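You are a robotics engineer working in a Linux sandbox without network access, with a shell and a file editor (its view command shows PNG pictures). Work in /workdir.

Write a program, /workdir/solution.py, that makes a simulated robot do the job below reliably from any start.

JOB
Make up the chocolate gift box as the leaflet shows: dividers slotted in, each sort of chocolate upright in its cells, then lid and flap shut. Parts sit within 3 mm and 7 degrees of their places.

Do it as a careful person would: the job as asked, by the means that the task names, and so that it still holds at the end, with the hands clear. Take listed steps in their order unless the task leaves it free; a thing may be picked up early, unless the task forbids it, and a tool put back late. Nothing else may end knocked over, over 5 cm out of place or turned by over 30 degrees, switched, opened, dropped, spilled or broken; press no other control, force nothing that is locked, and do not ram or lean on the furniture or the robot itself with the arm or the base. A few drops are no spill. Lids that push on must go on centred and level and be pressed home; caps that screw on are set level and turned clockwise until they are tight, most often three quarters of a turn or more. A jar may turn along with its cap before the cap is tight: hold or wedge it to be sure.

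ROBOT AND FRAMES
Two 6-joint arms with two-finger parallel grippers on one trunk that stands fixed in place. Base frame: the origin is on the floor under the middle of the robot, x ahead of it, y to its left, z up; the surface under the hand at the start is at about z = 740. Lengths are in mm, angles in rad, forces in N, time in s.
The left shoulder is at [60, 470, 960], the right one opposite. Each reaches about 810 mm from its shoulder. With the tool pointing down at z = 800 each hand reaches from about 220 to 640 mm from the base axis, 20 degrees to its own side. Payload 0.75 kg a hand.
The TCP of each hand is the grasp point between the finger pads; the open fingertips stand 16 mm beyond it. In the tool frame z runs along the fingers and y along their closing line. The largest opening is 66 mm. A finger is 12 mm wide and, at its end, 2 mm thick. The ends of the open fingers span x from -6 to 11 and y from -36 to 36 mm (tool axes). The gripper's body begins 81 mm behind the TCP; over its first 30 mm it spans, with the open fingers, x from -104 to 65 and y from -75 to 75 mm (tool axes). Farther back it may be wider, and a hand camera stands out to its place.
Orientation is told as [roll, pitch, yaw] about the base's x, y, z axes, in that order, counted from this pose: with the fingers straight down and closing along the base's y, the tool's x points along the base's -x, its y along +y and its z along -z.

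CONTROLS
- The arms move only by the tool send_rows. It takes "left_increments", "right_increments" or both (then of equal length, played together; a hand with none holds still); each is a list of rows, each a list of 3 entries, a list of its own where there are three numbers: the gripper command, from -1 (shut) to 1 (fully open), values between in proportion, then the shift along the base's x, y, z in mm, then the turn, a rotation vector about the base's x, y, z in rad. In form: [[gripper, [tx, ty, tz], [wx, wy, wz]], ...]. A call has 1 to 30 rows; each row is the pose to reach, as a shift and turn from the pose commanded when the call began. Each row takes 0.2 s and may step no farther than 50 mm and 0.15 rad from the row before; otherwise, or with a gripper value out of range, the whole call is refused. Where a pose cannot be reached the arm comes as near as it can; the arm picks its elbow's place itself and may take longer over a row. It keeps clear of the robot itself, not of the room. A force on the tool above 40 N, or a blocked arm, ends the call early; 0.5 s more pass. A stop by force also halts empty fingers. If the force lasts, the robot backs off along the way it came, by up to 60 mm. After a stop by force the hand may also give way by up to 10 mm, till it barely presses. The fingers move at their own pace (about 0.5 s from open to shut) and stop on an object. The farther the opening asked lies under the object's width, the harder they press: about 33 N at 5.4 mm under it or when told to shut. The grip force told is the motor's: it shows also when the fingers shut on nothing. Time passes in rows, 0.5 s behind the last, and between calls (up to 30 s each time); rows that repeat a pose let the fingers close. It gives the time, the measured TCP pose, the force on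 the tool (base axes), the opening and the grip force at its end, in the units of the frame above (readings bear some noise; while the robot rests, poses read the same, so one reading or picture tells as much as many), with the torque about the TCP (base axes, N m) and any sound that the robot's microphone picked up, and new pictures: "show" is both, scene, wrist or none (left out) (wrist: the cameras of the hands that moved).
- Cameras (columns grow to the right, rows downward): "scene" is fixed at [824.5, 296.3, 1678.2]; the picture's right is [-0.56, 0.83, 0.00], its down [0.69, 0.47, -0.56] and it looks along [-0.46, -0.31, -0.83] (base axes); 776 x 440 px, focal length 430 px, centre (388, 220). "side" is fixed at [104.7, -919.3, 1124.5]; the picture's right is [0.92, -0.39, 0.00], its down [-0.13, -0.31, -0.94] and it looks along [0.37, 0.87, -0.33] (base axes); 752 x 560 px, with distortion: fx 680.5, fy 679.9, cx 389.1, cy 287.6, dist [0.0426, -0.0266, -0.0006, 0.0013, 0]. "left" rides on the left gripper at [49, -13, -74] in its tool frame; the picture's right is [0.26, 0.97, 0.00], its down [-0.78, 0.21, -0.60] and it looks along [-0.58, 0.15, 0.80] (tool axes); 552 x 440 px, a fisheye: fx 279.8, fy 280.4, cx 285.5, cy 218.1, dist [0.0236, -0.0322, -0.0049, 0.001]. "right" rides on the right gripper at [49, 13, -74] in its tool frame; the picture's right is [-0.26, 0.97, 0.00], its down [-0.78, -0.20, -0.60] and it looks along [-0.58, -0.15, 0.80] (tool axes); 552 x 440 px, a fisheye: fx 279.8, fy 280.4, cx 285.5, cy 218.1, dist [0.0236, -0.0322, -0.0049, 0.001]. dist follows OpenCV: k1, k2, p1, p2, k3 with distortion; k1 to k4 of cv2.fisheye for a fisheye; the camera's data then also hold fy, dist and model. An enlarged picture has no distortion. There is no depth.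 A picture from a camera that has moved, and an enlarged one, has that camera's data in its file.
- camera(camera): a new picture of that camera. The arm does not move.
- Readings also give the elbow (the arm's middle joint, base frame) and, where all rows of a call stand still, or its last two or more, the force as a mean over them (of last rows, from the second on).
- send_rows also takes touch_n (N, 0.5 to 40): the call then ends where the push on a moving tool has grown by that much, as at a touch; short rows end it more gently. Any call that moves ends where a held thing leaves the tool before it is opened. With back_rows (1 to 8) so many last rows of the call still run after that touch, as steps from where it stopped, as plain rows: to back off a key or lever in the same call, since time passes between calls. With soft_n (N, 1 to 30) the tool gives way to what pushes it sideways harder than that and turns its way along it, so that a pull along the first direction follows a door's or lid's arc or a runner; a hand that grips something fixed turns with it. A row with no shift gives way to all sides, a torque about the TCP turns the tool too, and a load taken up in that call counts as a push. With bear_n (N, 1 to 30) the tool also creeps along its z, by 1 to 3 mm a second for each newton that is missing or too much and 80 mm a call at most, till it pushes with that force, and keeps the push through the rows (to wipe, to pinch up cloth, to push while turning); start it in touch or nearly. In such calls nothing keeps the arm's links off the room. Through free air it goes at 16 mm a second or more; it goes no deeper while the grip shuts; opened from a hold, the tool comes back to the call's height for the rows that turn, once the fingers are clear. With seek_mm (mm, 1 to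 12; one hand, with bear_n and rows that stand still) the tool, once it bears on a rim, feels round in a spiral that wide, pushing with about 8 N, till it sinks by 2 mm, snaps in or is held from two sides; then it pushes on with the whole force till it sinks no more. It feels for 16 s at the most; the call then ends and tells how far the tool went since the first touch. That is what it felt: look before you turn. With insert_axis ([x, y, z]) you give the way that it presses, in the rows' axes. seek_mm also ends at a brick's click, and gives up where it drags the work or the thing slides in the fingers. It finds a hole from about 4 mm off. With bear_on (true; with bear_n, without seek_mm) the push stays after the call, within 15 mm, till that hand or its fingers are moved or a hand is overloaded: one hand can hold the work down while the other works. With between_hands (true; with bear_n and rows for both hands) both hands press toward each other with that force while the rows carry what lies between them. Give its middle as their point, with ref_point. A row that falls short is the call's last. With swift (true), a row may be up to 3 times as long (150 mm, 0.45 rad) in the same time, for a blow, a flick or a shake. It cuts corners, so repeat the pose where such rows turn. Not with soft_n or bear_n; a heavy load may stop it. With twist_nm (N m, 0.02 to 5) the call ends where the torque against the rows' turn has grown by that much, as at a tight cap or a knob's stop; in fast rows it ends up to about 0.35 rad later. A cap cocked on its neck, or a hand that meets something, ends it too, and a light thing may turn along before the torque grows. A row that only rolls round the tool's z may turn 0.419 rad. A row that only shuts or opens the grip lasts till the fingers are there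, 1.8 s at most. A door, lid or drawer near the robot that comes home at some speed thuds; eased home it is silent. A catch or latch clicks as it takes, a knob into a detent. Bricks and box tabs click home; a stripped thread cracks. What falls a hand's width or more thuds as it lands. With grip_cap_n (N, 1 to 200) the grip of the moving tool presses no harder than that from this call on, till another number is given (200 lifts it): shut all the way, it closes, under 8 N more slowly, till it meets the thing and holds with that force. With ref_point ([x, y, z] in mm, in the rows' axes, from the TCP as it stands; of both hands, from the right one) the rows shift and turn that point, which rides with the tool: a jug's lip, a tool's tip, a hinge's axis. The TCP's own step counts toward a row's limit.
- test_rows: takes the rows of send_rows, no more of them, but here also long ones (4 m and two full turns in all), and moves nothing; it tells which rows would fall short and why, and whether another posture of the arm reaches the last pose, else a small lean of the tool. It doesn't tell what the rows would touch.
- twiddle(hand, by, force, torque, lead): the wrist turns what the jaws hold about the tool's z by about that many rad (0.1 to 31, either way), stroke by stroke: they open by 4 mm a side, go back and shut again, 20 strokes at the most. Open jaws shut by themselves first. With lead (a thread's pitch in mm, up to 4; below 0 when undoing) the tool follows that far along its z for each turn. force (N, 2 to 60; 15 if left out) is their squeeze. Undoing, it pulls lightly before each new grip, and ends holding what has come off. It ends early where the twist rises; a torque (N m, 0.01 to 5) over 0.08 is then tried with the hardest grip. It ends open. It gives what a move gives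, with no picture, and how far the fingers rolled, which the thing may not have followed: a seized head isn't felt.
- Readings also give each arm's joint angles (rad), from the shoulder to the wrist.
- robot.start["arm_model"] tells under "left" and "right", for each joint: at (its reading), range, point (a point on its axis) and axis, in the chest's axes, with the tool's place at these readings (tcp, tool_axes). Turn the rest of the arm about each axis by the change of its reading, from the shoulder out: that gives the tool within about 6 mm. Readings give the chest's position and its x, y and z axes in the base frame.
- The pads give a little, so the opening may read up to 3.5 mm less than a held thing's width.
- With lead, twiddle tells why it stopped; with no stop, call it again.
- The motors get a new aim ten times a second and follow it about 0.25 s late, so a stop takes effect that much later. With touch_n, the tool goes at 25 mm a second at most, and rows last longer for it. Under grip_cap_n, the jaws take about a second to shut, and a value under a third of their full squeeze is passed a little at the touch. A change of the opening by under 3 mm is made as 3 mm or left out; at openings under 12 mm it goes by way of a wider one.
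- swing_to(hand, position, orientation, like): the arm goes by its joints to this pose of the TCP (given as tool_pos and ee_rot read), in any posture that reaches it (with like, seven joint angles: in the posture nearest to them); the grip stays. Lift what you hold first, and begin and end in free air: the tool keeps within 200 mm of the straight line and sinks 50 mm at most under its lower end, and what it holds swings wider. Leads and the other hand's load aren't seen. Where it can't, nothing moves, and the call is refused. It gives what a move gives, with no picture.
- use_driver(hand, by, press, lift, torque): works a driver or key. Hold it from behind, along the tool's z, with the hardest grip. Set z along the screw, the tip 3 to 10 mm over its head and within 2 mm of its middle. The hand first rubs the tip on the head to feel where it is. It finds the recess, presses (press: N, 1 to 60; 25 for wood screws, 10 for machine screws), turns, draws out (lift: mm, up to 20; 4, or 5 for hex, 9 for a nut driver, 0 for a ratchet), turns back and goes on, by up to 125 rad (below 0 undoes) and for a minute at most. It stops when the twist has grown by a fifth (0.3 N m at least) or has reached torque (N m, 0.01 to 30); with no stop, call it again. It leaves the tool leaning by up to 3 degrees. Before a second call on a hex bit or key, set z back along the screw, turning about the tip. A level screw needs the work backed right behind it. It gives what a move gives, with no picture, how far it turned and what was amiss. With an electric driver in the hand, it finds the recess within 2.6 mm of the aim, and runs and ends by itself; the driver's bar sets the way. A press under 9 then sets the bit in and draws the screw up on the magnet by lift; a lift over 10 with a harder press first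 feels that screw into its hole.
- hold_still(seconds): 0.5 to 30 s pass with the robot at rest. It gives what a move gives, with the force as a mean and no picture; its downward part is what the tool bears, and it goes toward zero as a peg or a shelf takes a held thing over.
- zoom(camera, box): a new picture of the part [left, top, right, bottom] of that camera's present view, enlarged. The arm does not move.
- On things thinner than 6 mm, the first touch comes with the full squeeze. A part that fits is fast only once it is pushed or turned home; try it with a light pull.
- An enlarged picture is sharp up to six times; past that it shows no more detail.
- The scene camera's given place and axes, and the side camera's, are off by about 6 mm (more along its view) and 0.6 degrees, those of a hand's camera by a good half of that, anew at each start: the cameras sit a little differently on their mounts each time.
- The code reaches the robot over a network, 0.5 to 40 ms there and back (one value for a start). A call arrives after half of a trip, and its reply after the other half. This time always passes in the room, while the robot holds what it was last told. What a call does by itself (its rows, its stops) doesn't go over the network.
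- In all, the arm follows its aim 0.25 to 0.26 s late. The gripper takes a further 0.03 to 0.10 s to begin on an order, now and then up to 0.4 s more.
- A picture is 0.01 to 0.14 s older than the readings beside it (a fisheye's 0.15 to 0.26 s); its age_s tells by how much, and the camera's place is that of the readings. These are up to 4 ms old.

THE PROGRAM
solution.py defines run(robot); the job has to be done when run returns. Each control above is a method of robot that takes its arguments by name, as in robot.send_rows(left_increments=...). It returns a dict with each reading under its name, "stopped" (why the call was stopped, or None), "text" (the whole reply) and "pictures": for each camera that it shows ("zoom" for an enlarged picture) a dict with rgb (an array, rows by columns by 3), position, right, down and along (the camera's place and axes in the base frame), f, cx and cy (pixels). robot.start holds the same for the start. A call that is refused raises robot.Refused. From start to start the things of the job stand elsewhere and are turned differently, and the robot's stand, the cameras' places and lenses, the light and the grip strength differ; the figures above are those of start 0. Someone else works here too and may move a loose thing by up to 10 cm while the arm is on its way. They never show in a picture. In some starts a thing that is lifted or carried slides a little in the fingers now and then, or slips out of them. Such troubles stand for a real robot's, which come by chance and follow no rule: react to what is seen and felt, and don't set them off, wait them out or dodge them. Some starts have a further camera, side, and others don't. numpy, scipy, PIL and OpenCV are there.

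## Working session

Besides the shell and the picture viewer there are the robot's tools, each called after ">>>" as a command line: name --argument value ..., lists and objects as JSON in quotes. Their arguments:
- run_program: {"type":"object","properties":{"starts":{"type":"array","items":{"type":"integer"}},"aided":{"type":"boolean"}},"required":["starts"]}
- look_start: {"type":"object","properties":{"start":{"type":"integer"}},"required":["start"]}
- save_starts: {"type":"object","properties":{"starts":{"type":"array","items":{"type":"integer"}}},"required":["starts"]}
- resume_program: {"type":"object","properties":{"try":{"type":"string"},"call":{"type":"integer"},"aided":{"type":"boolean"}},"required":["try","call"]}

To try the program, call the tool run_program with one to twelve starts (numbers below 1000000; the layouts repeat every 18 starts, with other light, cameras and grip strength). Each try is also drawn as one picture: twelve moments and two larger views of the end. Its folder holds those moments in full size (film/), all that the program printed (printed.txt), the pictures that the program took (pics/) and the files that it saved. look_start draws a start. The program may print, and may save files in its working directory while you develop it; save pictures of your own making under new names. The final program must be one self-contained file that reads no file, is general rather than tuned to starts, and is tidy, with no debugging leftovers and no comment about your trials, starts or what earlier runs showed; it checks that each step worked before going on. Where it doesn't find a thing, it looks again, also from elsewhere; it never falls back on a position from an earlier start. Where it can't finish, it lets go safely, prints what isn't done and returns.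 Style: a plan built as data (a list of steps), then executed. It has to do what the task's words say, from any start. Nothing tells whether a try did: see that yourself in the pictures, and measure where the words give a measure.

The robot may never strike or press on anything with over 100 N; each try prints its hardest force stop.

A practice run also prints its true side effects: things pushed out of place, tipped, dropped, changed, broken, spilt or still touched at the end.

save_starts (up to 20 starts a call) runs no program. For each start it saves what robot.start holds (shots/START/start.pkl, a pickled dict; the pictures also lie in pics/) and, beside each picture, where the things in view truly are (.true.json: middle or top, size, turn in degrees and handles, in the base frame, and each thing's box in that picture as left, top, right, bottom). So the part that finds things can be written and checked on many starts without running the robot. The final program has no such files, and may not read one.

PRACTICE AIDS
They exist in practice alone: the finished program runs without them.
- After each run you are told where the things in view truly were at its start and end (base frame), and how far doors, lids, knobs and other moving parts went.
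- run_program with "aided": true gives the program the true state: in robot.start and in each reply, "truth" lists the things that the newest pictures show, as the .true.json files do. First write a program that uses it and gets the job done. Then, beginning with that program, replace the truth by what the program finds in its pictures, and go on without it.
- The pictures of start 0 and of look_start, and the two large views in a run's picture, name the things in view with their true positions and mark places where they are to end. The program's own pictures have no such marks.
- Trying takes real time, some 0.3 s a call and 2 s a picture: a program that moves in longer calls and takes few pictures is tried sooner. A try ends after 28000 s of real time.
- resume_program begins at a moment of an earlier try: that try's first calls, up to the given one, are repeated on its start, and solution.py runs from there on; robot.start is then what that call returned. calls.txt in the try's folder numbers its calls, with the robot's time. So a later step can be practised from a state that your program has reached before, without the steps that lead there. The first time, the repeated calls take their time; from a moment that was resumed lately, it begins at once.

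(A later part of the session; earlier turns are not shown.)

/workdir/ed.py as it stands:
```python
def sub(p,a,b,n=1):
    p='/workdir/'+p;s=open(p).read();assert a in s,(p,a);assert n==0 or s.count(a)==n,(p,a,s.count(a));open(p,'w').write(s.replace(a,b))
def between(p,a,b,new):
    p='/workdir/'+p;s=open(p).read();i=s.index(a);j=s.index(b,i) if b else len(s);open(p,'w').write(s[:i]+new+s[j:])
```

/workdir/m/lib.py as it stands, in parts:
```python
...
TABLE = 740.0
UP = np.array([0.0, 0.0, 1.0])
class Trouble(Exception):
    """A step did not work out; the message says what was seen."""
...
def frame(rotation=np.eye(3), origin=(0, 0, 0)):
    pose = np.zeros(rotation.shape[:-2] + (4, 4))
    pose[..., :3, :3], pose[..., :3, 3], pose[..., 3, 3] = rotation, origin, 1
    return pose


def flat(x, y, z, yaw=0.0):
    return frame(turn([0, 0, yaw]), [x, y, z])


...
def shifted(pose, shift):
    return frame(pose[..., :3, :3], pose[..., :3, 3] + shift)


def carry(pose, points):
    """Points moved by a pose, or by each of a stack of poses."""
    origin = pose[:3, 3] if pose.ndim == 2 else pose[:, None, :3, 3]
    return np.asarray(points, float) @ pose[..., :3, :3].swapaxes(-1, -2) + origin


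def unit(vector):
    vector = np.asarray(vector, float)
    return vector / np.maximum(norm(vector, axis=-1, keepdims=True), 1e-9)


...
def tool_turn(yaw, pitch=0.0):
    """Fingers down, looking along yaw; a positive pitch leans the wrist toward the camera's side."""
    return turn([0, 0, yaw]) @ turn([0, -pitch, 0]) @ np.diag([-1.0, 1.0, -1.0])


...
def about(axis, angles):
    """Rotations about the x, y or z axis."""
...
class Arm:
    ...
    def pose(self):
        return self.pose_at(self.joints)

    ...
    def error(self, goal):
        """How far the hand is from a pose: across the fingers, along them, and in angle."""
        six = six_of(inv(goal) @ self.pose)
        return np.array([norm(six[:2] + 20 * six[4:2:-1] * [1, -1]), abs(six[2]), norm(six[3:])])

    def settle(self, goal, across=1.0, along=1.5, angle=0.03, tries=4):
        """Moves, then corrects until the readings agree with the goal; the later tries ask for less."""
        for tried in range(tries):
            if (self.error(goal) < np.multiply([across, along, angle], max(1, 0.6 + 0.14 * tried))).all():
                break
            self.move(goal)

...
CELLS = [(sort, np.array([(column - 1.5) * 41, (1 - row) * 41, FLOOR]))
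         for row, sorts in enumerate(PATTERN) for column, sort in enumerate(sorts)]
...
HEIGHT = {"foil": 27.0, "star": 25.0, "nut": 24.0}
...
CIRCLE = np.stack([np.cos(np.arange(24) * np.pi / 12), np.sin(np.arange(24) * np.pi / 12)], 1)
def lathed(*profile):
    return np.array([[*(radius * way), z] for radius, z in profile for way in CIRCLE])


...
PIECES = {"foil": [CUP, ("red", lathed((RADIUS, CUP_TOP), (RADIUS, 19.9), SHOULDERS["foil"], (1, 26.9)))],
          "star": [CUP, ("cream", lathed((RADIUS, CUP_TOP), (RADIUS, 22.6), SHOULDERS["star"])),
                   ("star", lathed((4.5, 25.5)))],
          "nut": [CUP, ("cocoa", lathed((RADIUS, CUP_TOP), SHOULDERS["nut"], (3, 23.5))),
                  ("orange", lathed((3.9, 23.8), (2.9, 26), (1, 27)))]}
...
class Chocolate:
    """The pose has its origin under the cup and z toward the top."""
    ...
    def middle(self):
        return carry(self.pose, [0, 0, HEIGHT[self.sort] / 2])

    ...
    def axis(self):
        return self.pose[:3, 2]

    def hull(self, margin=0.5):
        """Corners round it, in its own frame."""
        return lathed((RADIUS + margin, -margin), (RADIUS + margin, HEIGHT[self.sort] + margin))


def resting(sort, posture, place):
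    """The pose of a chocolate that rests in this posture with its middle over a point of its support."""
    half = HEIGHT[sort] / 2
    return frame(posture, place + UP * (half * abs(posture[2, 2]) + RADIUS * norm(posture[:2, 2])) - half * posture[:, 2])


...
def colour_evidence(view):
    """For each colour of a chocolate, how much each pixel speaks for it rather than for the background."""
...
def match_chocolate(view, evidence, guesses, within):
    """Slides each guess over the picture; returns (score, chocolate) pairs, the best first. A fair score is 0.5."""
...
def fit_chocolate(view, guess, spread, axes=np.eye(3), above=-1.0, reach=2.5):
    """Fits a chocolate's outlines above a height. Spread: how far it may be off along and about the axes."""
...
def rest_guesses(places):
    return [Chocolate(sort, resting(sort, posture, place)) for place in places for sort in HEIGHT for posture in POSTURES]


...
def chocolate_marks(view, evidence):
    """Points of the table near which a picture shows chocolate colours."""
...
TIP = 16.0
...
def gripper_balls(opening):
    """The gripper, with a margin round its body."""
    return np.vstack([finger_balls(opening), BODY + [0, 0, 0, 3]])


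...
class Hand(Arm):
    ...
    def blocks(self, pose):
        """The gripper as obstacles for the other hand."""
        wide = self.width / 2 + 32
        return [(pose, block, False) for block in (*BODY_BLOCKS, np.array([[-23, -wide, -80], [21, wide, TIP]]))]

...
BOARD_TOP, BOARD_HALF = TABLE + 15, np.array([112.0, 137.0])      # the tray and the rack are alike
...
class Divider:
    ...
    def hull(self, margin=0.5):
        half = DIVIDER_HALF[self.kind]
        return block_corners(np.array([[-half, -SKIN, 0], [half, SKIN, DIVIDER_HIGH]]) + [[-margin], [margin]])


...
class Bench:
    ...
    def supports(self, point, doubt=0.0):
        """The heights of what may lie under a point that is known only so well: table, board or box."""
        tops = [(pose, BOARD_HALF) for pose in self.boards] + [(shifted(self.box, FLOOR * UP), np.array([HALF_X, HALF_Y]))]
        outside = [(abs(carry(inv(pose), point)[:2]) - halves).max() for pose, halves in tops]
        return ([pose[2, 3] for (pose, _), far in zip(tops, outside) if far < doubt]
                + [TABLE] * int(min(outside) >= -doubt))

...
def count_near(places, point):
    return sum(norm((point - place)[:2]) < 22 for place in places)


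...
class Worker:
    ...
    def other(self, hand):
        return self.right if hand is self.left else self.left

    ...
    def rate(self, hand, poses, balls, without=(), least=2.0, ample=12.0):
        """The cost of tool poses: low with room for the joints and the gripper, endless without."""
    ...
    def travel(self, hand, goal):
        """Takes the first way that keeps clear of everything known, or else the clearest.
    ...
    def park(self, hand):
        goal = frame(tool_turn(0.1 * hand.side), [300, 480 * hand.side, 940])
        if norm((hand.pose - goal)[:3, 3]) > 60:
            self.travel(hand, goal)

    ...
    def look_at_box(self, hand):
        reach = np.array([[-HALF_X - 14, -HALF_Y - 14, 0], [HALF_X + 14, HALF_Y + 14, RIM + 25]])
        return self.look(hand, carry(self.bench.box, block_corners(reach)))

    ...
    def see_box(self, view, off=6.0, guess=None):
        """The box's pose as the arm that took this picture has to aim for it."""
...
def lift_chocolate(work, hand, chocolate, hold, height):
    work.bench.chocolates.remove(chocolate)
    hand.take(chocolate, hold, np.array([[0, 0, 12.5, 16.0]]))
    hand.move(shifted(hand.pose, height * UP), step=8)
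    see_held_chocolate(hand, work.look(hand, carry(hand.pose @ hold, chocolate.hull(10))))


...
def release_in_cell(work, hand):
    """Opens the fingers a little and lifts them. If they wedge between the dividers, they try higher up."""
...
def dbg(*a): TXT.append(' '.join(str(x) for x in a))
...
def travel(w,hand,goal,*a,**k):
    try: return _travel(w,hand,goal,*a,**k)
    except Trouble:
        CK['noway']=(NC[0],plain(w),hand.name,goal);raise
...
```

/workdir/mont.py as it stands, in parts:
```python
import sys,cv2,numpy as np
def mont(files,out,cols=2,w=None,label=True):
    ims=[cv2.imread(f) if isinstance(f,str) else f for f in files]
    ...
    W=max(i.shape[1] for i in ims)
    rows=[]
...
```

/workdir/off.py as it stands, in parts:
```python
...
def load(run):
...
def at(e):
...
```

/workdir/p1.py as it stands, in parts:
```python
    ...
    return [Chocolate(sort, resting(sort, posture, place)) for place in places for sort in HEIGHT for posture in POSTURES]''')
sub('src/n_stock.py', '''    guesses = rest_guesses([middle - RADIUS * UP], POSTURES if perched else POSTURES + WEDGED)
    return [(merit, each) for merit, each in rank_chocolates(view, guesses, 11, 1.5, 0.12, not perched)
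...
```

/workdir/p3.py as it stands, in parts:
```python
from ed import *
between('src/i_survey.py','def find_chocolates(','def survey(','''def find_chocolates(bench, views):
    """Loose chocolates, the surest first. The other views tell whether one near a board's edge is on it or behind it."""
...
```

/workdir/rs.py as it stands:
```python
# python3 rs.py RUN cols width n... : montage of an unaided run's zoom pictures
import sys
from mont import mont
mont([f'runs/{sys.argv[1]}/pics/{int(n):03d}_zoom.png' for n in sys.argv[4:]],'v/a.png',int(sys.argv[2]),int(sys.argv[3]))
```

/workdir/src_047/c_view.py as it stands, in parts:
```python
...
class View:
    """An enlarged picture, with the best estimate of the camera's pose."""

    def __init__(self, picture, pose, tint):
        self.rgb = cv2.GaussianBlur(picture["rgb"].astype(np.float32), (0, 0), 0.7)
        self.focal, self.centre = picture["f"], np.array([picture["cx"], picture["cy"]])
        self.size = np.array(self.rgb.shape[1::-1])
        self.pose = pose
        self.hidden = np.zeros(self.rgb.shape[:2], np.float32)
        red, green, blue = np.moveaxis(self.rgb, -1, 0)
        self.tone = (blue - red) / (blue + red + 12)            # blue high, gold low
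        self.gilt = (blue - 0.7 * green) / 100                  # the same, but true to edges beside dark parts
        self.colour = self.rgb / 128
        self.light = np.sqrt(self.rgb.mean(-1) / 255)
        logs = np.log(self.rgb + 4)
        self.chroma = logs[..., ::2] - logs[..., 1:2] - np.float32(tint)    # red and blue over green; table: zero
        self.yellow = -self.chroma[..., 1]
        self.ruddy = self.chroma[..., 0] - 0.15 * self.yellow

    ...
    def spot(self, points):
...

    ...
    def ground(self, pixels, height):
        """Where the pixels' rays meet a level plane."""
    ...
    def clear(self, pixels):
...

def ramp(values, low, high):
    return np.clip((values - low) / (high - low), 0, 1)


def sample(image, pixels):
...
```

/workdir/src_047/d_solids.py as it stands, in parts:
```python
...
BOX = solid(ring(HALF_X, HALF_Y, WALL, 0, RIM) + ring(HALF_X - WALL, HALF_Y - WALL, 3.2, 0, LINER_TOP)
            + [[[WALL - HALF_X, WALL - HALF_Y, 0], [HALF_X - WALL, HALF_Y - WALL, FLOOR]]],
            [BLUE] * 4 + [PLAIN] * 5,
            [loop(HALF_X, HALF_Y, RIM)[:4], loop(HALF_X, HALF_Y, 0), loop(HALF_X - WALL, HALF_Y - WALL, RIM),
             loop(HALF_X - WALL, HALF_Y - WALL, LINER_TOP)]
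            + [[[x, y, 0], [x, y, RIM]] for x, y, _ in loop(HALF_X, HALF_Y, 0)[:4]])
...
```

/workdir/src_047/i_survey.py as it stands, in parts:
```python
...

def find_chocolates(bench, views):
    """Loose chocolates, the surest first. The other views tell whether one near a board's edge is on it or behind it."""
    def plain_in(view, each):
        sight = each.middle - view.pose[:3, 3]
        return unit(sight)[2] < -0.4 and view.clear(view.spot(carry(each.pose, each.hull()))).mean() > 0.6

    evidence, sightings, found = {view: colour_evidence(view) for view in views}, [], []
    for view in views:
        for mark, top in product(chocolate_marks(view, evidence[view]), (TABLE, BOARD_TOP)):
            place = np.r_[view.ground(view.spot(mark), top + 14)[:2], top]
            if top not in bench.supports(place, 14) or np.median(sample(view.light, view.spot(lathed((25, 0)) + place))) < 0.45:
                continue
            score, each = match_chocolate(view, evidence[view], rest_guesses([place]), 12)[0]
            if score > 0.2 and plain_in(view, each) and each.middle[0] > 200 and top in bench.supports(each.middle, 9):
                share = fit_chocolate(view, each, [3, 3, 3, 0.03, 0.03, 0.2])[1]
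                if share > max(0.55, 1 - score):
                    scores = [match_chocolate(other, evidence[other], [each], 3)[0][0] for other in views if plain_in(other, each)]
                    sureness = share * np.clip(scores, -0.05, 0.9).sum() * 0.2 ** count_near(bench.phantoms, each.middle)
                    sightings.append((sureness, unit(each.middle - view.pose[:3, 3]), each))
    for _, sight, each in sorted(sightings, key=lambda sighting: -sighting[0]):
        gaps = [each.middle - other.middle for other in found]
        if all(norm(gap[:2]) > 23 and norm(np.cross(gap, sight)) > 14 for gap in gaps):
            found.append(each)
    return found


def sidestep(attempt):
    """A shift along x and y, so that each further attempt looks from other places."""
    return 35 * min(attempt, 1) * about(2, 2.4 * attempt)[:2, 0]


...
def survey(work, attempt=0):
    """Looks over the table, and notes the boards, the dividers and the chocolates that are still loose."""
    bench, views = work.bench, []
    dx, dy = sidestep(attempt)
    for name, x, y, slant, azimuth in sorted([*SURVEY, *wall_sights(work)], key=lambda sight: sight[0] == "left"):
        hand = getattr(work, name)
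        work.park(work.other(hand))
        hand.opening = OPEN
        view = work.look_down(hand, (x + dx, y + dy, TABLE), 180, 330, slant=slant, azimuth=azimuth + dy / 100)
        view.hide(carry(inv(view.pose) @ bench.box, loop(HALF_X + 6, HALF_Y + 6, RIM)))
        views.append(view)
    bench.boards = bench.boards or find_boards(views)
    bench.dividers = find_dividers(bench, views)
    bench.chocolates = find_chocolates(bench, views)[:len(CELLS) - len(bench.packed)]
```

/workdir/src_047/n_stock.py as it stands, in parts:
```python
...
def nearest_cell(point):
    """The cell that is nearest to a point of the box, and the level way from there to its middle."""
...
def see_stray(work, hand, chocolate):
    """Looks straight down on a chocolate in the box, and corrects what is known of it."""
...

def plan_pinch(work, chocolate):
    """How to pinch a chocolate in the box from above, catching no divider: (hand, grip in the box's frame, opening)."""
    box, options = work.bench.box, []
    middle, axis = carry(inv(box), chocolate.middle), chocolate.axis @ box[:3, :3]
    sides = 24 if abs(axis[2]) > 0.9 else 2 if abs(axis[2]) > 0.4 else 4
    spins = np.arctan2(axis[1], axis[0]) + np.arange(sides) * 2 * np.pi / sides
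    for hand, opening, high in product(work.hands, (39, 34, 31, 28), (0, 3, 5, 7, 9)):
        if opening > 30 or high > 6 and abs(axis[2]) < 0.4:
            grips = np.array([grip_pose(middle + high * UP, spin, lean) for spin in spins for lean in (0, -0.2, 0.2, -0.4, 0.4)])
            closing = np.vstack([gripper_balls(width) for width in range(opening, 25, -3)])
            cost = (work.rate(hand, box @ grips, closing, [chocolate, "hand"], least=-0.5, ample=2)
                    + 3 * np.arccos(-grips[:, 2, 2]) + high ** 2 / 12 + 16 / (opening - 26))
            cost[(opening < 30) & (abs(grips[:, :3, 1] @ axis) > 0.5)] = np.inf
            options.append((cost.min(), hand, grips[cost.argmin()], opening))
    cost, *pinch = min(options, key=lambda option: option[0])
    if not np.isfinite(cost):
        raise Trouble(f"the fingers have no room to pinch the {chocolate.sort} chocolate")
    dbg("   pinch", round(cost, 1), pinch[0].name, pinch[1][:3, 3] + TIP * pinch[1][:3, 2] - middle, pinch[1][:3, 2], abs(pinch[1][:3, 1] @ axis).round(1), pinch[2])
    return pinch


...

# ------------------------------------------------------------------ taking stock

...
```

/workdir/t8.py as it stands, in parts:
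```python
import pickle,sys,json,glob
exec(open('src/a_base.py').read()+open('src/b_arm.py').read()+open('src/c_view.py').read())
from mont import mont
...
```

View /workdir/v/a.png

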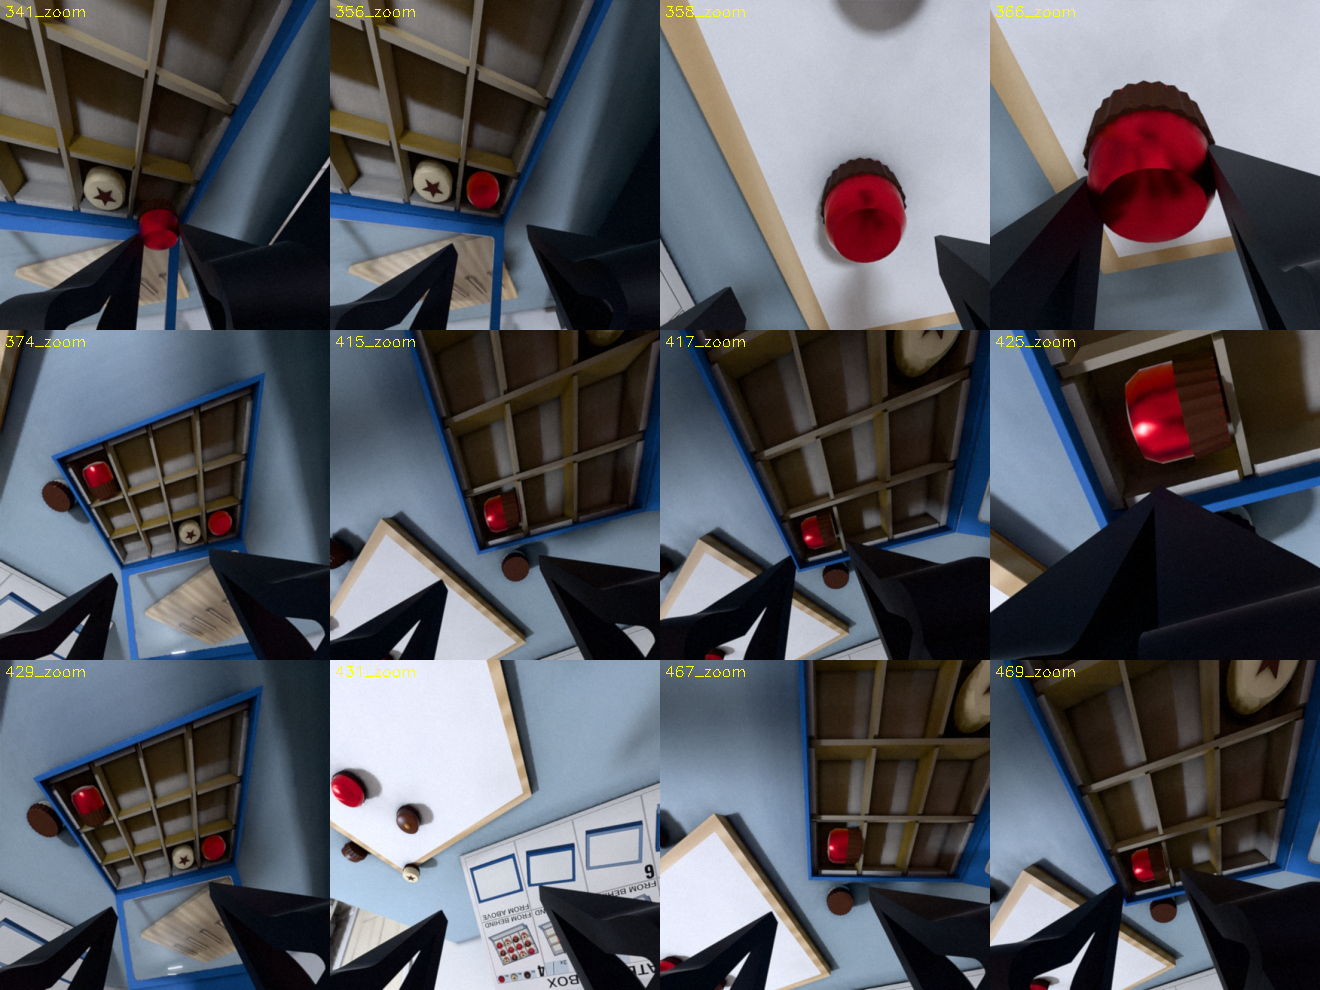

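```bash
cd /workdir && python3 rs.py 048_start307 4 330 469 478 485 494 496 504 507 511 547 552 648 677; sed -n '411,460p' runs/048_start307/calls.txt | awk '{printf "%s:%s:%s ", $1,$2,substr($4,1,2)}'
```

```text
411:978.6:zo 412:985.5:se 413:985.6:zo 414:1006.6:se 415:1013.4:se 416:1014.5:se 417:1014.7:zo 418:1018.5:se 419:1018.6:zo 420:1021.0:se 421:1022.9:se 422:1024.4:se 423:1025.9:se 424:1027.3:se 425:1028.8:se 426:1031.8:se 427:1034.5:se 428:1034.7:zo 429:1039.8:se 430:1041.8:se 431:1043.3:se 432:1045.0:se 433:1047.1:se 434:1053.0:se 435:1053.2:zo 436:1057.9:se 437:1059.8:se 438:1061.3:se 439:1062.8:se 440:1064.3:se 441:1067.3:se 442:1069.6:se 443:1069.7:zo 444:1076.3:se 445:1076.6:zo 446:1084.3:se 447:1086.0:se 448:1088.1:se 449:1089.8:se 450:1092.5:se 451:1097.8:se 452:1104.4:se 453:1104.6:zo 454:1114.7:se 455:1120.8:se 456:1121.0:zo 457:1128.5:se 458:1134.8:se 459:1135.0:zo 460:1139.0:se 
```

View /workdir/v/a.png

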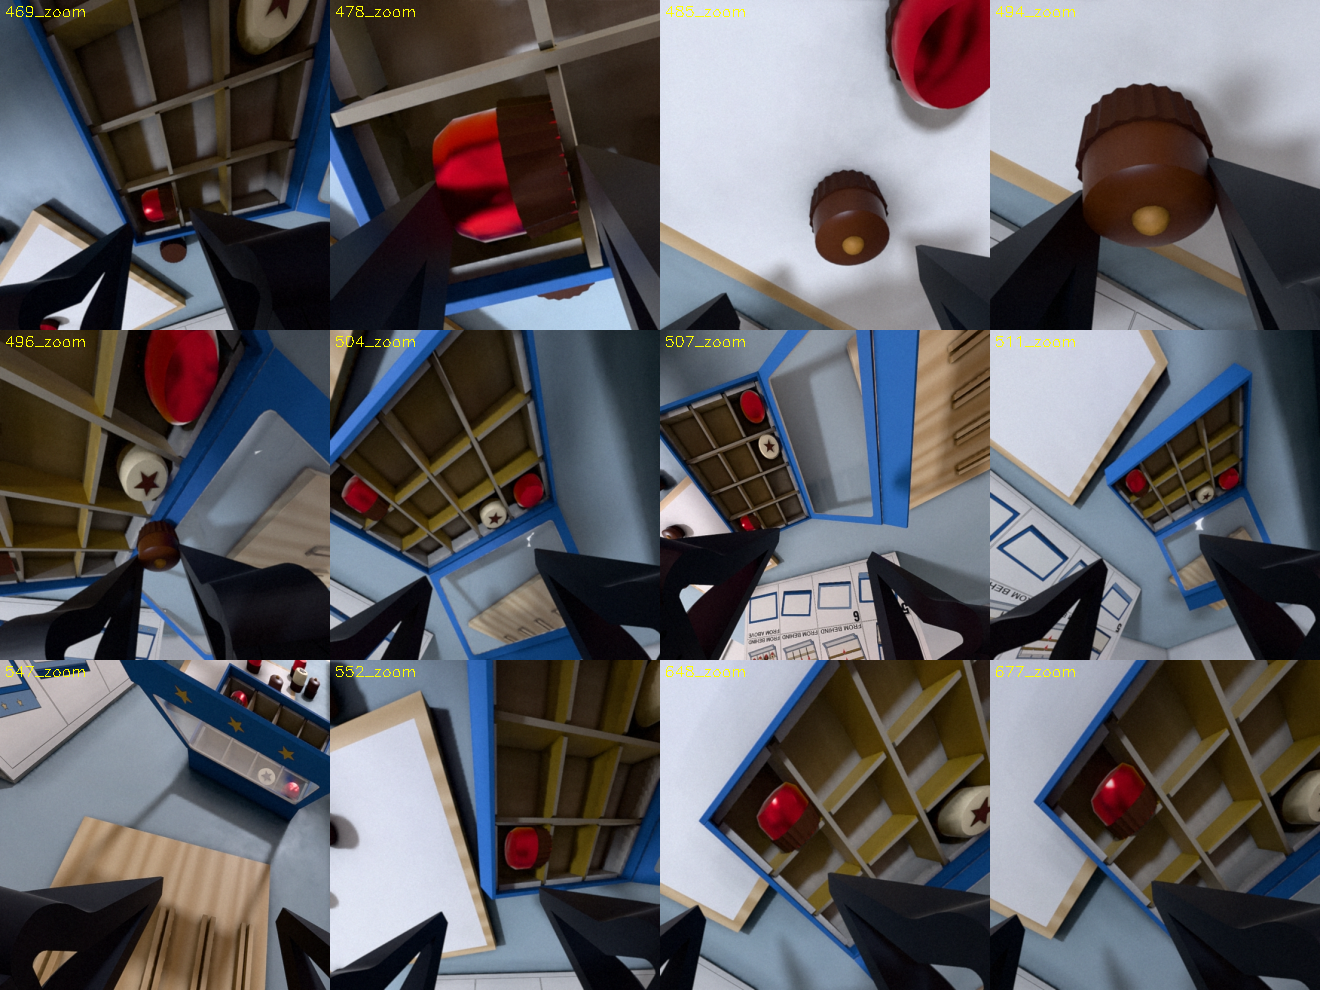

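```bash
cd /workdir && sed -n 1,56p src/f_hand.py; sed -n 96,122p src/d_solids.py; grep -n "def grip_pose" -A8 src/*.py; cat e20.py
```

```text
# ------------------------------------------------------------------ hands

TIP = 16.0
# A finger's cross sections: z, then its span along x, then its span outward from the opening.
FINGER = np.array([[TIP, -5, 5, 0, 1.7], [-4, -12.1, 8.7, 2, 11.3], [-22, -17, 15, 3.5, 20],
                   [-42, -23, 21, 5, 32], [-80, -23, 21, 5, 30]])
# The rest of the gripper as balls (centre, radius): rail, camera, rear block, housing.
BODY = np.array([[x, y, -96, 16] for x in (-10, 10) for y in range(-62, 63, 31)]
                + [[58, -13, -86, 20], [58, 13, -86, 20], [35, 0, -105, 22], [-48, 0, -112, 22]]
                + [[x, y, z, 18] for x, z in ((-82, -112), (-108, -128), (-92, -145)) for y in (-9, 9)]
                + [[0, 0, z, 42] for z in (-140, -175, -210)], float)
BODY_BLOCKS = np.array([[[-24, -75, -115], [24, 75, -80]], [[20, -28, -115], [76, 28, -70]],
                        [[-126, -26, -160], [-30, 26, -95]], [[-42, -42, -260], [42, 42, -115]]], float)
CLEAR_VIEW = unit([-0.12, 0, 1])        # the middle of what the camera sees past the fingers


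def finger_corners(side, opening, sections):
    return np.array([[x, side * (opening / 2 + y), z] for z, x0, x1, y0, y1 in sections
                     for x in (x0, x1) for y in (y0, y1)])


def block_corners(block):
    return np.array(list(product(*block.T)))


@lru_cache(64)
def finger_balls(opening):
    """The fingers as points on the outer edges of their ends, and as balls farther back."""
    balls = []
    for side, z in product((-1, 1), (*range(16, 1, -1), -1, -6, -13, -22, -36, -52)):
        x0, x1, y0, y1 = (np.interp(-z, -FINGER[:, 0], column) for column in FINGER.T[1:])
        radius = (y1 - y0) / 2 * (z < 0)
        balls += [[x, side * (opening / 2 + y1 - radius), z, radius]
                  for x in np.linspace(x0 + 0.7 * radius, x1 - 0.7 * radius, 3 if z < 0 or z % 3 == 1 else 2)]
    return np.array(balls)


def gripper_balls(opening):
    """The gripper, with a margin round its body."""
    return np.vstack([finger_balls(opening), BODY + [0, 0, 0, 3]])


def balls_along(lines, radius, spacing):
    points = solid([], [], lines, spacing).points
    return np.c_[np.vstack([points, *lines]), np.full(len(points) + sum(map(len, lines)), radius)]


def camera_pose(picture):
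    u, _, v = np.linalg.svd(np.stack([picture[axis] for axis in ("right", "down", "along")], 1))
    return frame(u @ v, picture["position"])


class Hand(Arm):
    """An arm with its gripper and camera."""
def divider_solid(half, notches, notches_up):
    """A divider, with its origin in the middle of its lower edge and x along it."""
    mouth, back = (DIVIDER_HIGH, 0.0) if notches_up else (0.0, DIVIDER_HIGH)
    middle = DIVIDER_HIGH / 2
    ends = [-half] + [x + side * 1.6 for x in notches for side in (-1, 1)] + [half]
    teeth = list(zip(ends[::2], ends[1::2]))
    blocks = [np.sort([[a, -SKIN, z], [b, SKIN, middle]], 0)
              for a, b, z in [(-half, half, back)] + [(a, b, mouth) for a, b in teeth]]
    profile = [(x, z) for a, b in teeth for x, z in ((a, middle), (a, mouth), (b, mouth), (b, middle))]
    profile = [(-half, back)] + profile[1:-1] + [(half, back), (-half, back)]
    return solid(blocks, [(PLAIN, GOLD, PLAIN)] * len(blocks),
                 [[[x, y, z] for x, z in profile] for y in (-SKIN, SKIN)], 3.5)


DIVIDER_HIGH, SKIN = 22.0, 1.35         # height, and half the thickness
DIVIDER_HALF = {"long": 83.5, "short": 63.1}
DIVIDERS = {"long": divider_solid(DIVIDER_HALF["long"], (-PITCH, 0, PITCH), True),
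            "short": divider_solid(DIVIDER_HALF["short"], (-PITCH / 2, PITCH / 2), False)}
SLOTS = ([("long", flat(0, y * PITCH, FLOOR)) for y in (0.5, -0.5)]
         + [("short", flat(x * PITCH, 0, FLOOR, np.pi / 2)) for x in (1, 0, -1)])
# The leaflet's pattern, seen from above with the hinge at the top.
PATTERN = [["foil", "star", "nut", "star"],
           ["nut", "foil", "foil", "nut"],
           ["star", "nut", "star", "foil"]]
CELLS = [(sort, np.array([(column - 1.5) * 41, (1 - row) * 41, FLOOR]))
         for row, sorts in enumerate(PATTERN) for column, sort in enumerate(sorts)]

src/j_box.py:5:def grip_pose(tips, yaw, lean=0.0):
src/j_box.py-6-    """The tool pose with its fingertips at a point."""
src/j_box.py-7-    return frame(tool_turn(yaw, lean), tips) @ flat(0, 0, -TIP)
src/j_box.py-8-
src/j_box.py-9-
src/j_box.py-10-# The box as balls: its bottom with the room that the flap needs to swing, and the open lid.
src/j_box.py-11-BOX_BALLS = np.vstack([balls_along([loop(HALF_X - 5, HALF_Y - 5, 5)] + [[[-82, y, 5], [82, y, 5]] for y in (-80, -32, 0, 32)], 5, 18),
src/j_box.py-12-                       balls_along([carry(lid_pose(LID_OPEN), loop(HALF_X, HALF_Y + 15, 0) - np.array([0, 15, 0]))], 5, 35)])
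src/j_box.py-13-WALL_GRIPS = [grip_pose(tips, yaw + flip, lean)
def run(robot):
    w=begin(robot);b=w.bench;rng=np.random.default_rng(1)
    try:
        for k in range(8):
            try:
                c=min(b.chocolates,key=lambda e:-round(e.axis[2])+norm(e.middle-b.box[:3,3])/1000)
                hand,rise=pick_chocolate(w,c)
                p=carry(b.box,[rng.uniform(-70,70),rng.uniform(-55,35),0])
                opts=frame(np.array([tool_turn(y,-.1) for y in SPINS]),p+rng.uniform(72,90)*UP)
                w.travel(hand,opts[w.rate(hand,opts,hand.balls()).argmin()])
                hand.grip(50);hand.take(None)
                v,box=look_into_box(w,w.right)
                T=robot.camera(camera='scene')['truth'];P=b.box;B=dict(centre=P[:3,3])
                dbg('DROP',c.sort,carry(inv(b.box),p)[:2],[(t['name'][:3],carry(inv(P),t['centre']).round().tolist(),t['tilt']) for t in T if t['name'].endswith('chocolate') and (t['tilt']>5 or t['centre'][2]>760) and norm(np.subtract(t['centre'],B['centre']))<130])
            except Trouble as t:
                dbg('!!',t);free_hands(w,False)
                if c in b.chocolates: b.chocolates.remove(c)
    finally: finish()
```

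```bash
cd /workdir && sed -n 40,84p src/d_solids.py | grep -n "HALF\|RIM\|LINER\|FLOOR\|PITCH"; grep -n "^HALF_X\|^FLOOR\|^PITCH\|^LINER\|^RIM\|^BOX = \|^WALL\|^LID_OPEN" -A3 src/d_solids.py | cut -c1-190 | head -40; python3 - <<'EOF'
exec(open('/workdir/off.py').read())
print(BOX.blocks.reshape(-1,6))
EOF
```

```text
11:HALF_X, HALF_Y, RIM, WALL, LINER_TOP, FLOOR, PITCH = 87.0, 66.65, 34.6, 3.0, 25.8, 3.8, 40.8
12:BOX = solid(ring(HALF_X, HALF_Y, WALL, 0, RIM) + ring(HALF_X - WALL, HALF_Y - WALL, 3.2, 0, LINER_TOP)
13:            + [[[WALL - HALF_X, WALL - HALF_Y, 0], [HALF_X - WALL, HALF_Y - WALL, FLOOR]]],
15:            [loop(HALF_X, HALF_Y, RIM)[:4], loop(HALF_X, HALF_Y, 0), loop(HALF_X - WALL, HALF_Y - WALL, RIM),
16:             loop(HALF_X - WALL, HALF_Y - WALL, LINER_TOP)]
17:            + [[[x, y, 0], [x, y, RIM]] for x, y, _ in loop(HALF_X, HALF_Y, 0)[:4]])
18:LID = solid(ring(HALF_X, HALF_Y, 9.0, 0, 3.4), [(PLAIN, PLAIN, BLUE)] * 4,
19:            [loop(x, y, z) for x, y in ((HALF_X, HALF_Y), (HALF_X - 9, HALF_Y - 9)) for z in (0, 3.4)], 8.0)
26:    return nudge([0, HALF_Y, RIM + 0.4, -angle, 0, 0]) @ flat(0, -HALF_Y, 0)
30:    return lid_pose(lid_angle) @ nudge([0, -HALF_Y, 1.5, angle, 0, 0])
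50:HALF_X, HALF_Y, RIM, WALL, LINER_TOP, FLOOR, PITCH = 87.0, 66.65, 34.6, 3.0, 25.8, 3.8, 40.8
51:BOX = solid(ring(HALF_X, HALF_Y, WALL, 0, RIM) + ring(HALF_X - WALL, HALF_Y - WALL, 3.2, 0, LINER_TOP)
52-            + [[[WALL - HALF_X, WALL - HALF_Y, 0], [HALF_X - WALL, HALF_Y - WALL, FLOOR]]],
53-            [BLUE] * 4 + [PLAIN] * 5,
54-            [loop(HALF_X, HALF_Y, RIM)[:4], loop(HALF_X, HALF_Y, 0), loop(HALF_X - WALL, HALF_Y - WALL, RIM),
--
61:LID_OPEN, FLAP_SHUT = 2.09, np.pi / 2
62-
63-
64-def lid_pose(angle):
[[-87.  -66.7   0.   87.  -63.7  34.6]
 [-87.   63.7   0.   87.   66.7  34.6]
 [-87.  -66.7   0.  -84.   66.7  34.6]
 [ 84.  -66.7   0.   87.   66.7  34.6]
 [-84.  -63.7   0.   84.  -60.5  25.8]
 [-84.   60.5   0.   84.   63.7  25.8]
 [-84.  -63.7   0.  -80.8  63.7  25.8]
 [ 80.8 -63.7   0.   84.   63.7  25.8]
 [-84.  -63.7   0.   84.   63.7   3.8]]
```

```bash
cd /workdir && python3 - <<'EOF'
from ed import *
sub('src/c_view.py', '''    def __init__(self, picture, pose, tint):
''', '''    def __init__(self, picture, pose, tint, hidden=0.0):
''')
sub('src/c_view.py', '''        self.pose = pose
        self.hidden = np.zeros(self.rgb.shape[:2], np.float32)
''', '''        self.picture, self.pose, self.tint = picture, pose, tint
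        self.hidden = np.full(self.rgb.shape[:2], hidden, np.float32)
''')
sub('src/c_view.py', '''def ramp(values, low, high):''', '''class Album:
    """Many views. To save memory only their pictures are kept, and each view is made anew when it is used."""

    def __init__(self):
        self.pages = []

    def add(self, view):
        self.pages.append((view.picture, view.pose, view.tint, view.hidden > 0))

    def __iter__(self):
        return (View(*page) for page in self.pages)


def ramp(values, low, high):''')
between('src/i_survey.py', 'def find_chocolates(bench, views):', 'def sidestep(attempt):', '''def in_plain_sight(view, chocolate):
    return (unit(chocolate.middle - view.pose[:3, 3])[2] < -0.4
            and view.clear(view.spot(carry(chocolate.pose, chocolate.hull()))).mean() > 0.6)


def sight_chocolates(bench, view):
    """What may be loose chocolates in one view: (chocolate, the share of its outline that agrees, the line of sight)."""
    evidence = colour_evidence(view)
    for mark, top in product(chocolate_marks(view, evidence), (TABLE, BOARD_TOP)):
        place = np.r_[view.ground(view.spot(mark), top + 14)[:2], top]
        if top not in bench.supports(place, 14) or np.median(sample(view.light, view.spot(lathed((25, 0)) + place))) < 0.45:
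            continue
        score, each = match_chocolate(view, evidence, rest_guesses([place]), 12)[0]
        if score > 0.2 and in_plain_sight(view, each) and each.middle[0] > 200 and top in bench.supports(each.middle, 9):
            share = fit_chocolate(view, each, [3, 3, 3, 0.03, 0.03, 0.2])[1]
            if share > max(0.55, 1 - score):
                yield each, share, unit(each.middle - view.pose[:3, 3])


def find_chocolates(bench, views):
    """Loose chocolates, the surest first. The other views tell whether one near a board's edge is on it or behind it."""
    sightings = [sighting for view in views for sighting in sight_chocolates(bench, view)]
    sureness, found = np.zeros(len(sightings)), []
    for view in views:
        evidence = colour_evidence(view)
        for k, (each, share, _) in enumerate(sightings):
            if in_plain_sight(view, each):
                score = np.clip(match_chocolate(view, evidence, [each], 3)[0][0], -0.05, 0.9)
                sureness[k] += share * score * 0.2 ** count_near(bench.phantoms, each.middle)
    for each, _, sight in (sightings[k] for k in np.argsort(-sureness)):
        gaps = [each.middle - other.middle for other in found]
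        if all(norm(gap[:2]) > 23 and norm(np.cross(gap, sight)) > 14 for gap in gaps):
            found.append(each)
    return found


''')
sub('src/i_survey.py', "bench, views = work.bench, []", "bench, views = work.bench, Album()")
sub('src/i_survey.py', "        views.append(view)\n", "        views.add(view)\n")

between('src/n_stock.py', 'def plan_pinch(work, chocolate):', '# ------------------------------------------------------------------ taking stock', '''def chords(chocolate, grips, above):
    """The middle and the length of what the pads would close on, so far above the fingertips."""
    steps = np.arange(-20, 20.1, 0.5)
    radii, _, heights = np.vstack([corners for _, corners in PIECES[chocolate.sort][:2]])[::len(CIRCLE)].T
    points = carry(inv(chocolate.pose) @ grips, [[x, y, TIP - above] for x in (-4, 0, 4) for y in steps])
    inside = norm(points[..., :2], axis=-1) < np.interp(points[..., 2], heights, radii, left=0, right=0)
    inside = inside.reshape(len(grips), 3, -1).any(1)
    return inside @ steps / np.maximum(inside.sum(1), 1), inside.sum(1) / 2


def pinches(stray):
    """Ways to pinch a chocolate from above: tool poses, the widths that they meet, and whether they can bear it."""
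    sides = 24 if abs(stray.axis[2]) > 0.7 else 4
    spins = np.arctan2(stray.axis[1], stray.axis[0]) + np.arange(sides) * 2 * np.pi / sides
    turns = np.array([tool_turn(spin, lean) @ about(0, cant) for spin in spins
                      for lean, cant in ((0, 0), (-0.25, 0), (0.25, 0), (0, -0.13), (0, 0.13))])
    grips = np.vstack([frame(turns, stray.middle + high * UP) @ flat(aside, 0, -TIP)
                       for high in np.arange(0, 10.6, 1.5) for aside in (-3, 0, 3)])
    (middles, widths), (_, higher_up) = chords(stray, grips, 0), chords(stray, grips, 3)
    some = widths > 16
    grips = shifted(grips, middles[:, None] * grips[:, :3, 1])
    return grips[some], np.maximum(widths, higher_up)[some], (widths - higher_up < 2.6)[some]


def plan_pinch(work, stray):
    """The best pinch whose fingers stay inside the cell or well over the dividers, so that they can't catch one.

    All is in the box's frame: (hand, tool pose, opening, the width that it meets, whether it can bear the chocolate).
    """
    bench, options = work.bench, []
    grips, widths, firm = pinches(stray)
    tips = carry(grips, [TIP * UP])[:, 0] - stray.middle
    base = 5 * ~firm + 6 * np.arccos(-grips[:, 2, 2]) + norm(tips[:, :2], axis=1) / 6 + tips[:, 2] / 6
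    for hand, opening in product(work.hands, np.arange(22, 39, 1.5)):
        able = np.flatnonzero((opening > widths + 1.5 * firm - 0.5) & (opening < widths + 11))
        under_tips = [[x, side * y, TIP + 3.5, 0] for x in (-5, 5) for side in (-1, 1) for y in opening / 2 + np.arange(-4.3, 2, 2)]
        if len(able):
            cost = base[able] + 3 * np.maximum(1 - (opening - widths[able]) / 6, 0) ** 2 + work.rate(
                hand, bench.box @ grips[able], np.vstack([gripper_balls(opening), under_tips]),
                [*(each for each in bench.chocolates if norm(each.middle - carry(bench.box, stray.middle)) < 9), "hand"],
                least=-0.5, ample=2.5)
            best = able[cost.argmin()]
            options.append((cost.min(), hand, grips[best], opening, widths[best], firm[best]))
    cost, *pinch = min(options, key=lambda option: option[0])
    if not np.isfinite(cost):
        raise Trouble(f"the fingers have no room to pinch the {stray.sort} chocolate")
    dbg("   pinch", round(cost, 1), pinch[0].name, pinch[1][:3, 3] + TIP * pinch[1][:3, 2] - stray.middle, pinch[1][:3, 2], 'along', abs(pinch[1][:3, 1] @ stray.axis).round(1), *pinch[2:])
    return pinch


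def pick_stray(work, chocolate):
    """Picks a chocolate out of the box. While the fingers get only its crest, they draw it to the middle of its cell."""
    bench = work.bench
    for _ in range(4):
        see_stray(work, work.right, chocolate)
        stray = Chocolate(chocolate.sort, inv(bench.box) @ chocolate.pose)
        hand, grip, opening, width, firm = plan_pinch(work, stray)
        work.park(work.other(hand))
        hand.opening = opening
        work.travel(hand, bench.box @ shifted(grip, 34 * UP))
        box = work.see_box(work.look_at_box(hand))
        hand.settle(box @ shifted(grip, 11 * UP), across=0.7, along=2, tries=7)
        hand.settle(box @ grip, across=0.8, along=0.8, tries=3)
        reached = hand.error(box @ grip)[:2].max() < 2
        hand.grip(0, cap=5, rows=9)
        dbg("   pinched", hand.width, reached, hand.error(box @ grip))
        if firm and reached and abs(hand.width + 1 - width) < 3:
            lift_chocolate(work, hand, chocolate, inv(grip) @ stray.pose, 42)
            return hand, (box[2, 3] - TABLE) * UP
        if hand.width > 12:
            hand.settle(box @ shifted(grip, nearest_cell(stray.middle)[1]), across=0.6, along=2, tries=4)
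        release_in_cell(work, hand)
    raise Trouble(f"the {chocolate.sort} chocolate can't be pinched")


''')
EOF
python3 t90.py | cut -c1-200
cat > t91.py <<'EOF'
# offline: pinch plans for strays placed in cells
exec(open('off.py').read())
import resource
d=load('046_start61');w,h=at(d['LOG'][0]);b=w.bench;b.chocolates=[];b.packed={};w.left.joints=w.left.joints
rng=np.random.default_rng(int(sys.argv[1]))
for k in range(int(sys.argv[2])):
    cell=rng.integers(12);sort=rng.choice(list(HEIGHT));kind=rng.choice(['lie','lie','lie','up','down'])
    yaw=rng.integers(4)*np.pi/2+rng.normal(0,.1);post=np.eye(3) if kind=='up' else about(0,np.pi) if kind=='down' else about(2,yaw)@about(1,np.pi/2)
    for centred in (0,1):
        c=Chocolate(sort,resting(sort,post,CELLS[cell][1]))
        P=carry(c.pose,np.vstack([x for _,x in PIECES[sort]]))-CELLS[cell][1];c.pose=shifted(c.pose,-P[:,2].min()*UP*.6)
        way=rng.choice([-1,1,1,-1,0],2)
        off=np.where(way>0,19.05-P[:,:2].max(0),np.where(way<0,-19.05-P[:,:2].min(0),0)) if not centred else rng.normal(0,1,2)
        c.pose=shifted(c.pose,np.r_[off,0]);b.chocolates=[Chocolate(sort,b.box@c.pose)];t=time.time();TXT.clear()
        try: plan_pinch(w,c)
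        except Trouble as e: dbg(e)
        print(cell,sort,kind,c.axis[:2],off,'|',TXT[-1],round(time.time()-t,1))
print(resource.getrusage(resource.RUSAGE_SELF).ru_maxrss//1024)
EOF
python3 t91.py 0 22
```

```text
base 93 MB 0.5 s
views 144 MB 1.0 s
boards 178 MB 2.3 s
div 178 MB 3.2 s
choc 184 MB 20.1 s
5 [('nut', 470, -159, 767), ('foil', 421, -135, 768), ('nut', 463, -226, 752), ('nut', 489, -215, 767), ('nut', 515, -38, 767), ('star', 566, -328, 752), ('foil', 497, -86, 768), ('foil', 479, -44, 76
10 star lie [-0.1  1. ] [-4.4 -5.7] |    pinch 6.5 right [ 3.  -0.1  9. ] [ 0.  -0.1 -1. ] along 1.0 28.0 25.0 True 0.9
10 star lie [-0.1  1. ] [0.4 1.3] |    pinch 2.2 right [ 0.  -0.2  7.5] [ 0.  0. -1.] along 1.0 29.5 25.0 True 0.9
11 nut up [0. 0.] [4.3 0. ] |    pinch 3.7 right [0. 0. 6.] [ 0.  0. -1.] along 0.0 29.5 26.5 True 3.9
11 nut up [0. 0.] [-2.3 -0.2] |    pinch 3.5 right [0. 0. 6.] [ 0.  0. -1.] along 0.0 31.0 26.5 True 4.2
9 nut down [ 0. -0.] [-4.3  4.3] |    pinch 3.2 right [0.  0.  1.5] [ 0.  0. -1.] along 0.0 38.5 29.5 True 6.9
9 nut down [ 0. -0.] [ 1.  -0.1] |    pinch 1.8 right [0.  0.  7.5] [ 0.  0. -1.] along 0.0 32.5 27.5 True 7.1
0 foil lie [-1. -0.] [ 5.1 -4.4] |    pinch 6.6 right [0.4 2.9 9.7] [-0.   0.2 -1. ] along 1.0 32.5 25.5 True 0.7
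0 foil lie [-1. -0.] [-0.7 -0.9] |    pinch 3.9 right [0.7 0.  9. ] [-0.   0.2 -1. ] along 1.0 29.5 26.0 True 0.7
4 nut down [ 0. -0.] [-4.3  4.2] |    pinch 3.7 left [ 2.1 -2.1  7.5] [ 0.  0. -1.] along 0.0 31.0 27.5 True 5.7
4 nut down [ 0. -0.] [0.5 0.2] |    pinch 1.5 left [0.  0.  7.5] [ 0.  0. -1.] along 0.0 32.5 27.5 True 6.1
4 foil lie [0. 1.] [-4.2  0. ] |    pinch 2.1 left [-0.  -0.2  6. ] [ 0.  0. -1.] along 1.0 29.5 26.0 True 0.9
4 foil lie [0. 1.] [-1.3  1.5] |    pinch 2.2 left [-0.  -0.5  7.5] [ 0.  0. -1.] along 1.0 29.5 25.5 True 0.9
8 star lie [-0.  1.] [4.2 0. ] |    pinch 1.9 left [ 0.  -0.2  9. ] [ 0.  0. -1.] along 1.0 29.5 25.0 True 1.0
8 star lie [-0.  1.] [2.  1.8] |    pinch 2.2 left [0.  0.  7.5] [ 0.  0. -1.] along 1.0 28.0 24.5 True 1.0
4 nut lie [-0.1 -1. ] [-4.5  0. ] |    pinch 1.7 left [0.1 0.7 7.5] [ 0.  0. -1.] along 1.0 28.0 23.0 True 0.9
4 nut lie [-0.1 -1. ] [-1.3  0.4] |    pinch 1.9 left [0.1 0.7 7.5] [ 0.  0. -1.] along 1.0 28.0 23.0 True 0.9
10 star down [ 0. -0.] [-4.2 -4.2] |    pinch 3.8 right [2.1 2.1 9. ] [ 0.  0. -1.] along 0.0 31.0 27.5 True 5.2
10 star down [ 0. -0.] [-1.2  1.7] |    pinch 2.4 right [0. 0. 9.] [ 0.  0. -1.] along 0.0 32.5 27.5 True 5.3
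7 star down [ 0. -0.] [ 0.  -4.2] |    pinch 2.9 right [0. 0. 9.] [ 0.  0. -1.] along 0.0 31.0 27.5 True 3.6
7 star down [ 0. -0.] [ 0.6 -2.2] |    pinch 2.8 right [-2.1  2.1  9. ] [ 0.  0. -1.] along 0.0 32.5 27.5 True 3.5
6 star up [0. 0.] [4.3 0. ] |    pinch 2.2 left [0. 0. 9.] [ 0.  0. -1.] along 0.0 31.0 26.5 True 6.2
6 star up [0. 0.] [0.6 1.8] |    pinch 2.3 left [0. 0. 9.] [ 0.  0. -1.] along 0.0 31.0 26.5 True 6.2
4 nut up [0. 0.] [ 0.  -4.2] |    pinch 3.0 left [0. 0. 0.] [ 0.  0. -1.] along 0.0 31.0 26.5 True 6.3
4 nut up [0. 0.] [ 0.2 -0.6] |    pinch 2.2 left [0. 0. 6.] [ 0.  0. -1.] along 0.0 31.0 26.5 True 6.1
0 star lie [-1.   0.1] [0. 0.] |    pinch 3.8 right [ 0.   0.  10.5] [ 0.   0.2 -1. ] along 1.0 29.5 24.5 True 0.6
0 star lie [-1.   0.1] [ 1.3 -0.8] |    pinch 3.6 right [0.  0.  7.5] [ 0.   0.2 -1. ] along 1.0 28.0 24.5 True 0.6
8 nut down [ 0. -0.] [-4.3  0. ] |    pinch 2.4 left [0. 0. 9.] [ 0.  0. -1.] along 0.0 31.0 27.5 True 6.0
8 nut down [ 0. -0.] [0.2 1. ] |    pinch 1.7 left [0.  0.  7.5] [ 0.  0. -1.] along 0.0 32.5 27.5 True 6.0
4 nut lie [-0.1 -1. ] [4.2 5.4] |    pinch 5.0 left [0.1 0.7 9.1] [ 0.   0.1 -1. ] along 1.0 32.5 23.0 True 0.9
4 nut lie [-0.1 -1. ] [ 1.  -0.2] |    pinch 1.4 left [0.1 0.5 7.5] [ 0.  0. -1.] along 1.0 28.0 22.5 True 0.9
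5 star up [0. 0.] [-4.3 -4.2] |    pinch 3.0 left [ 0.  0. -0.] [ 0.  0. -1.] along 0.0 31.0 26.5 True 6.3
5 star up [0. 0.] [-2.3  0.4] |    pinch 2.4 left [0. 0. 9.] [ 0.  0. -1.] along 0.0 31.0 26.5 True 6.2
11 nut lie [ 1. -0.] [-7.   4.2] |    pinch 2.9 right [ 0.  0. -0.] [ 0.  0. -1.] along 1.0 34.0 23.5 True 0.6
11 nut lie [ 1. -0.] [-0.8  1.4] |    pinch 1.4 right [-0.5  0.   7.5] [ 0.  0. -1.] along 1.0 28.0 22.5 True 0.6
7 foil up [0. 0.] [0. 0.] |    pinch 1.6 right [0.  0.  7.5] [ 0.  0. -1.] along 0.0 31.0 25.5 True 3.6
7 foil up [0. 0.] [ 0.1 -1.4] |    pinch 1.9 right [0.  0.  7.5] [ 0.  0. -1.] along 0.0 31.0 25.5 True 3.5
2 nut lie [ 1.  -0.1] [0.  4.2] |    pinch 3.4 left [-0.7  0.1  9. ] [ 0.   0.2 -1. ] along 1.0 28.0 22.0 True 0.5
2 nut lie [ 1.  -0.1] [-1. -1.] |    pinch 3.7 left [-0.7  0.1  9. ] [ 0.   0.2 -1. ] along 1.0 26.5 22.0 True 0.5
5 foil lie [-0.1  1. ] [ 0.  -3.9] |    pinch 3.5 left [0.  0.  4.5] [ 0.  0. -1.] along 0.0 29.5 27.5 True 0.9
5 foil lie [-0.1  1. ] [1.4 1.2] |    pinch 2.4 left [ 0.1 -0.7  7.5] [ 0.  0. -1.] along 1.0 29.5 26.0 True 0.9
2 star lie [ 0. -1.] [0.  6.1] |    pinch 5.8 right [ 0.1 -2.9  3.8] [-0.   0.2 -1. ] along 0.0 29.5 26.5 True 0.6
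2 star lie [ 0. -1.] [0.4 0.3] |    pinch 2.6 left [-0.   0.2  7.5] [-0.   0.1 -1. ] along 1.0 29.5 25.0 True 0.6
9 star down [ 0. -0.] [-4.3  4.3] |    pinch 3.3 left [ 2.1 -2.1  9. ] [ 0.  0. -1.] along 0.0 31.0 27.5 True 5.9
9 star down [ 0. -0.] [-0.3  0.1] |    pinch 1.7 right [0. 0. 9.] [ 0.  0. -1.] along 0.0 32.5 27.5 True 5.8
201
```

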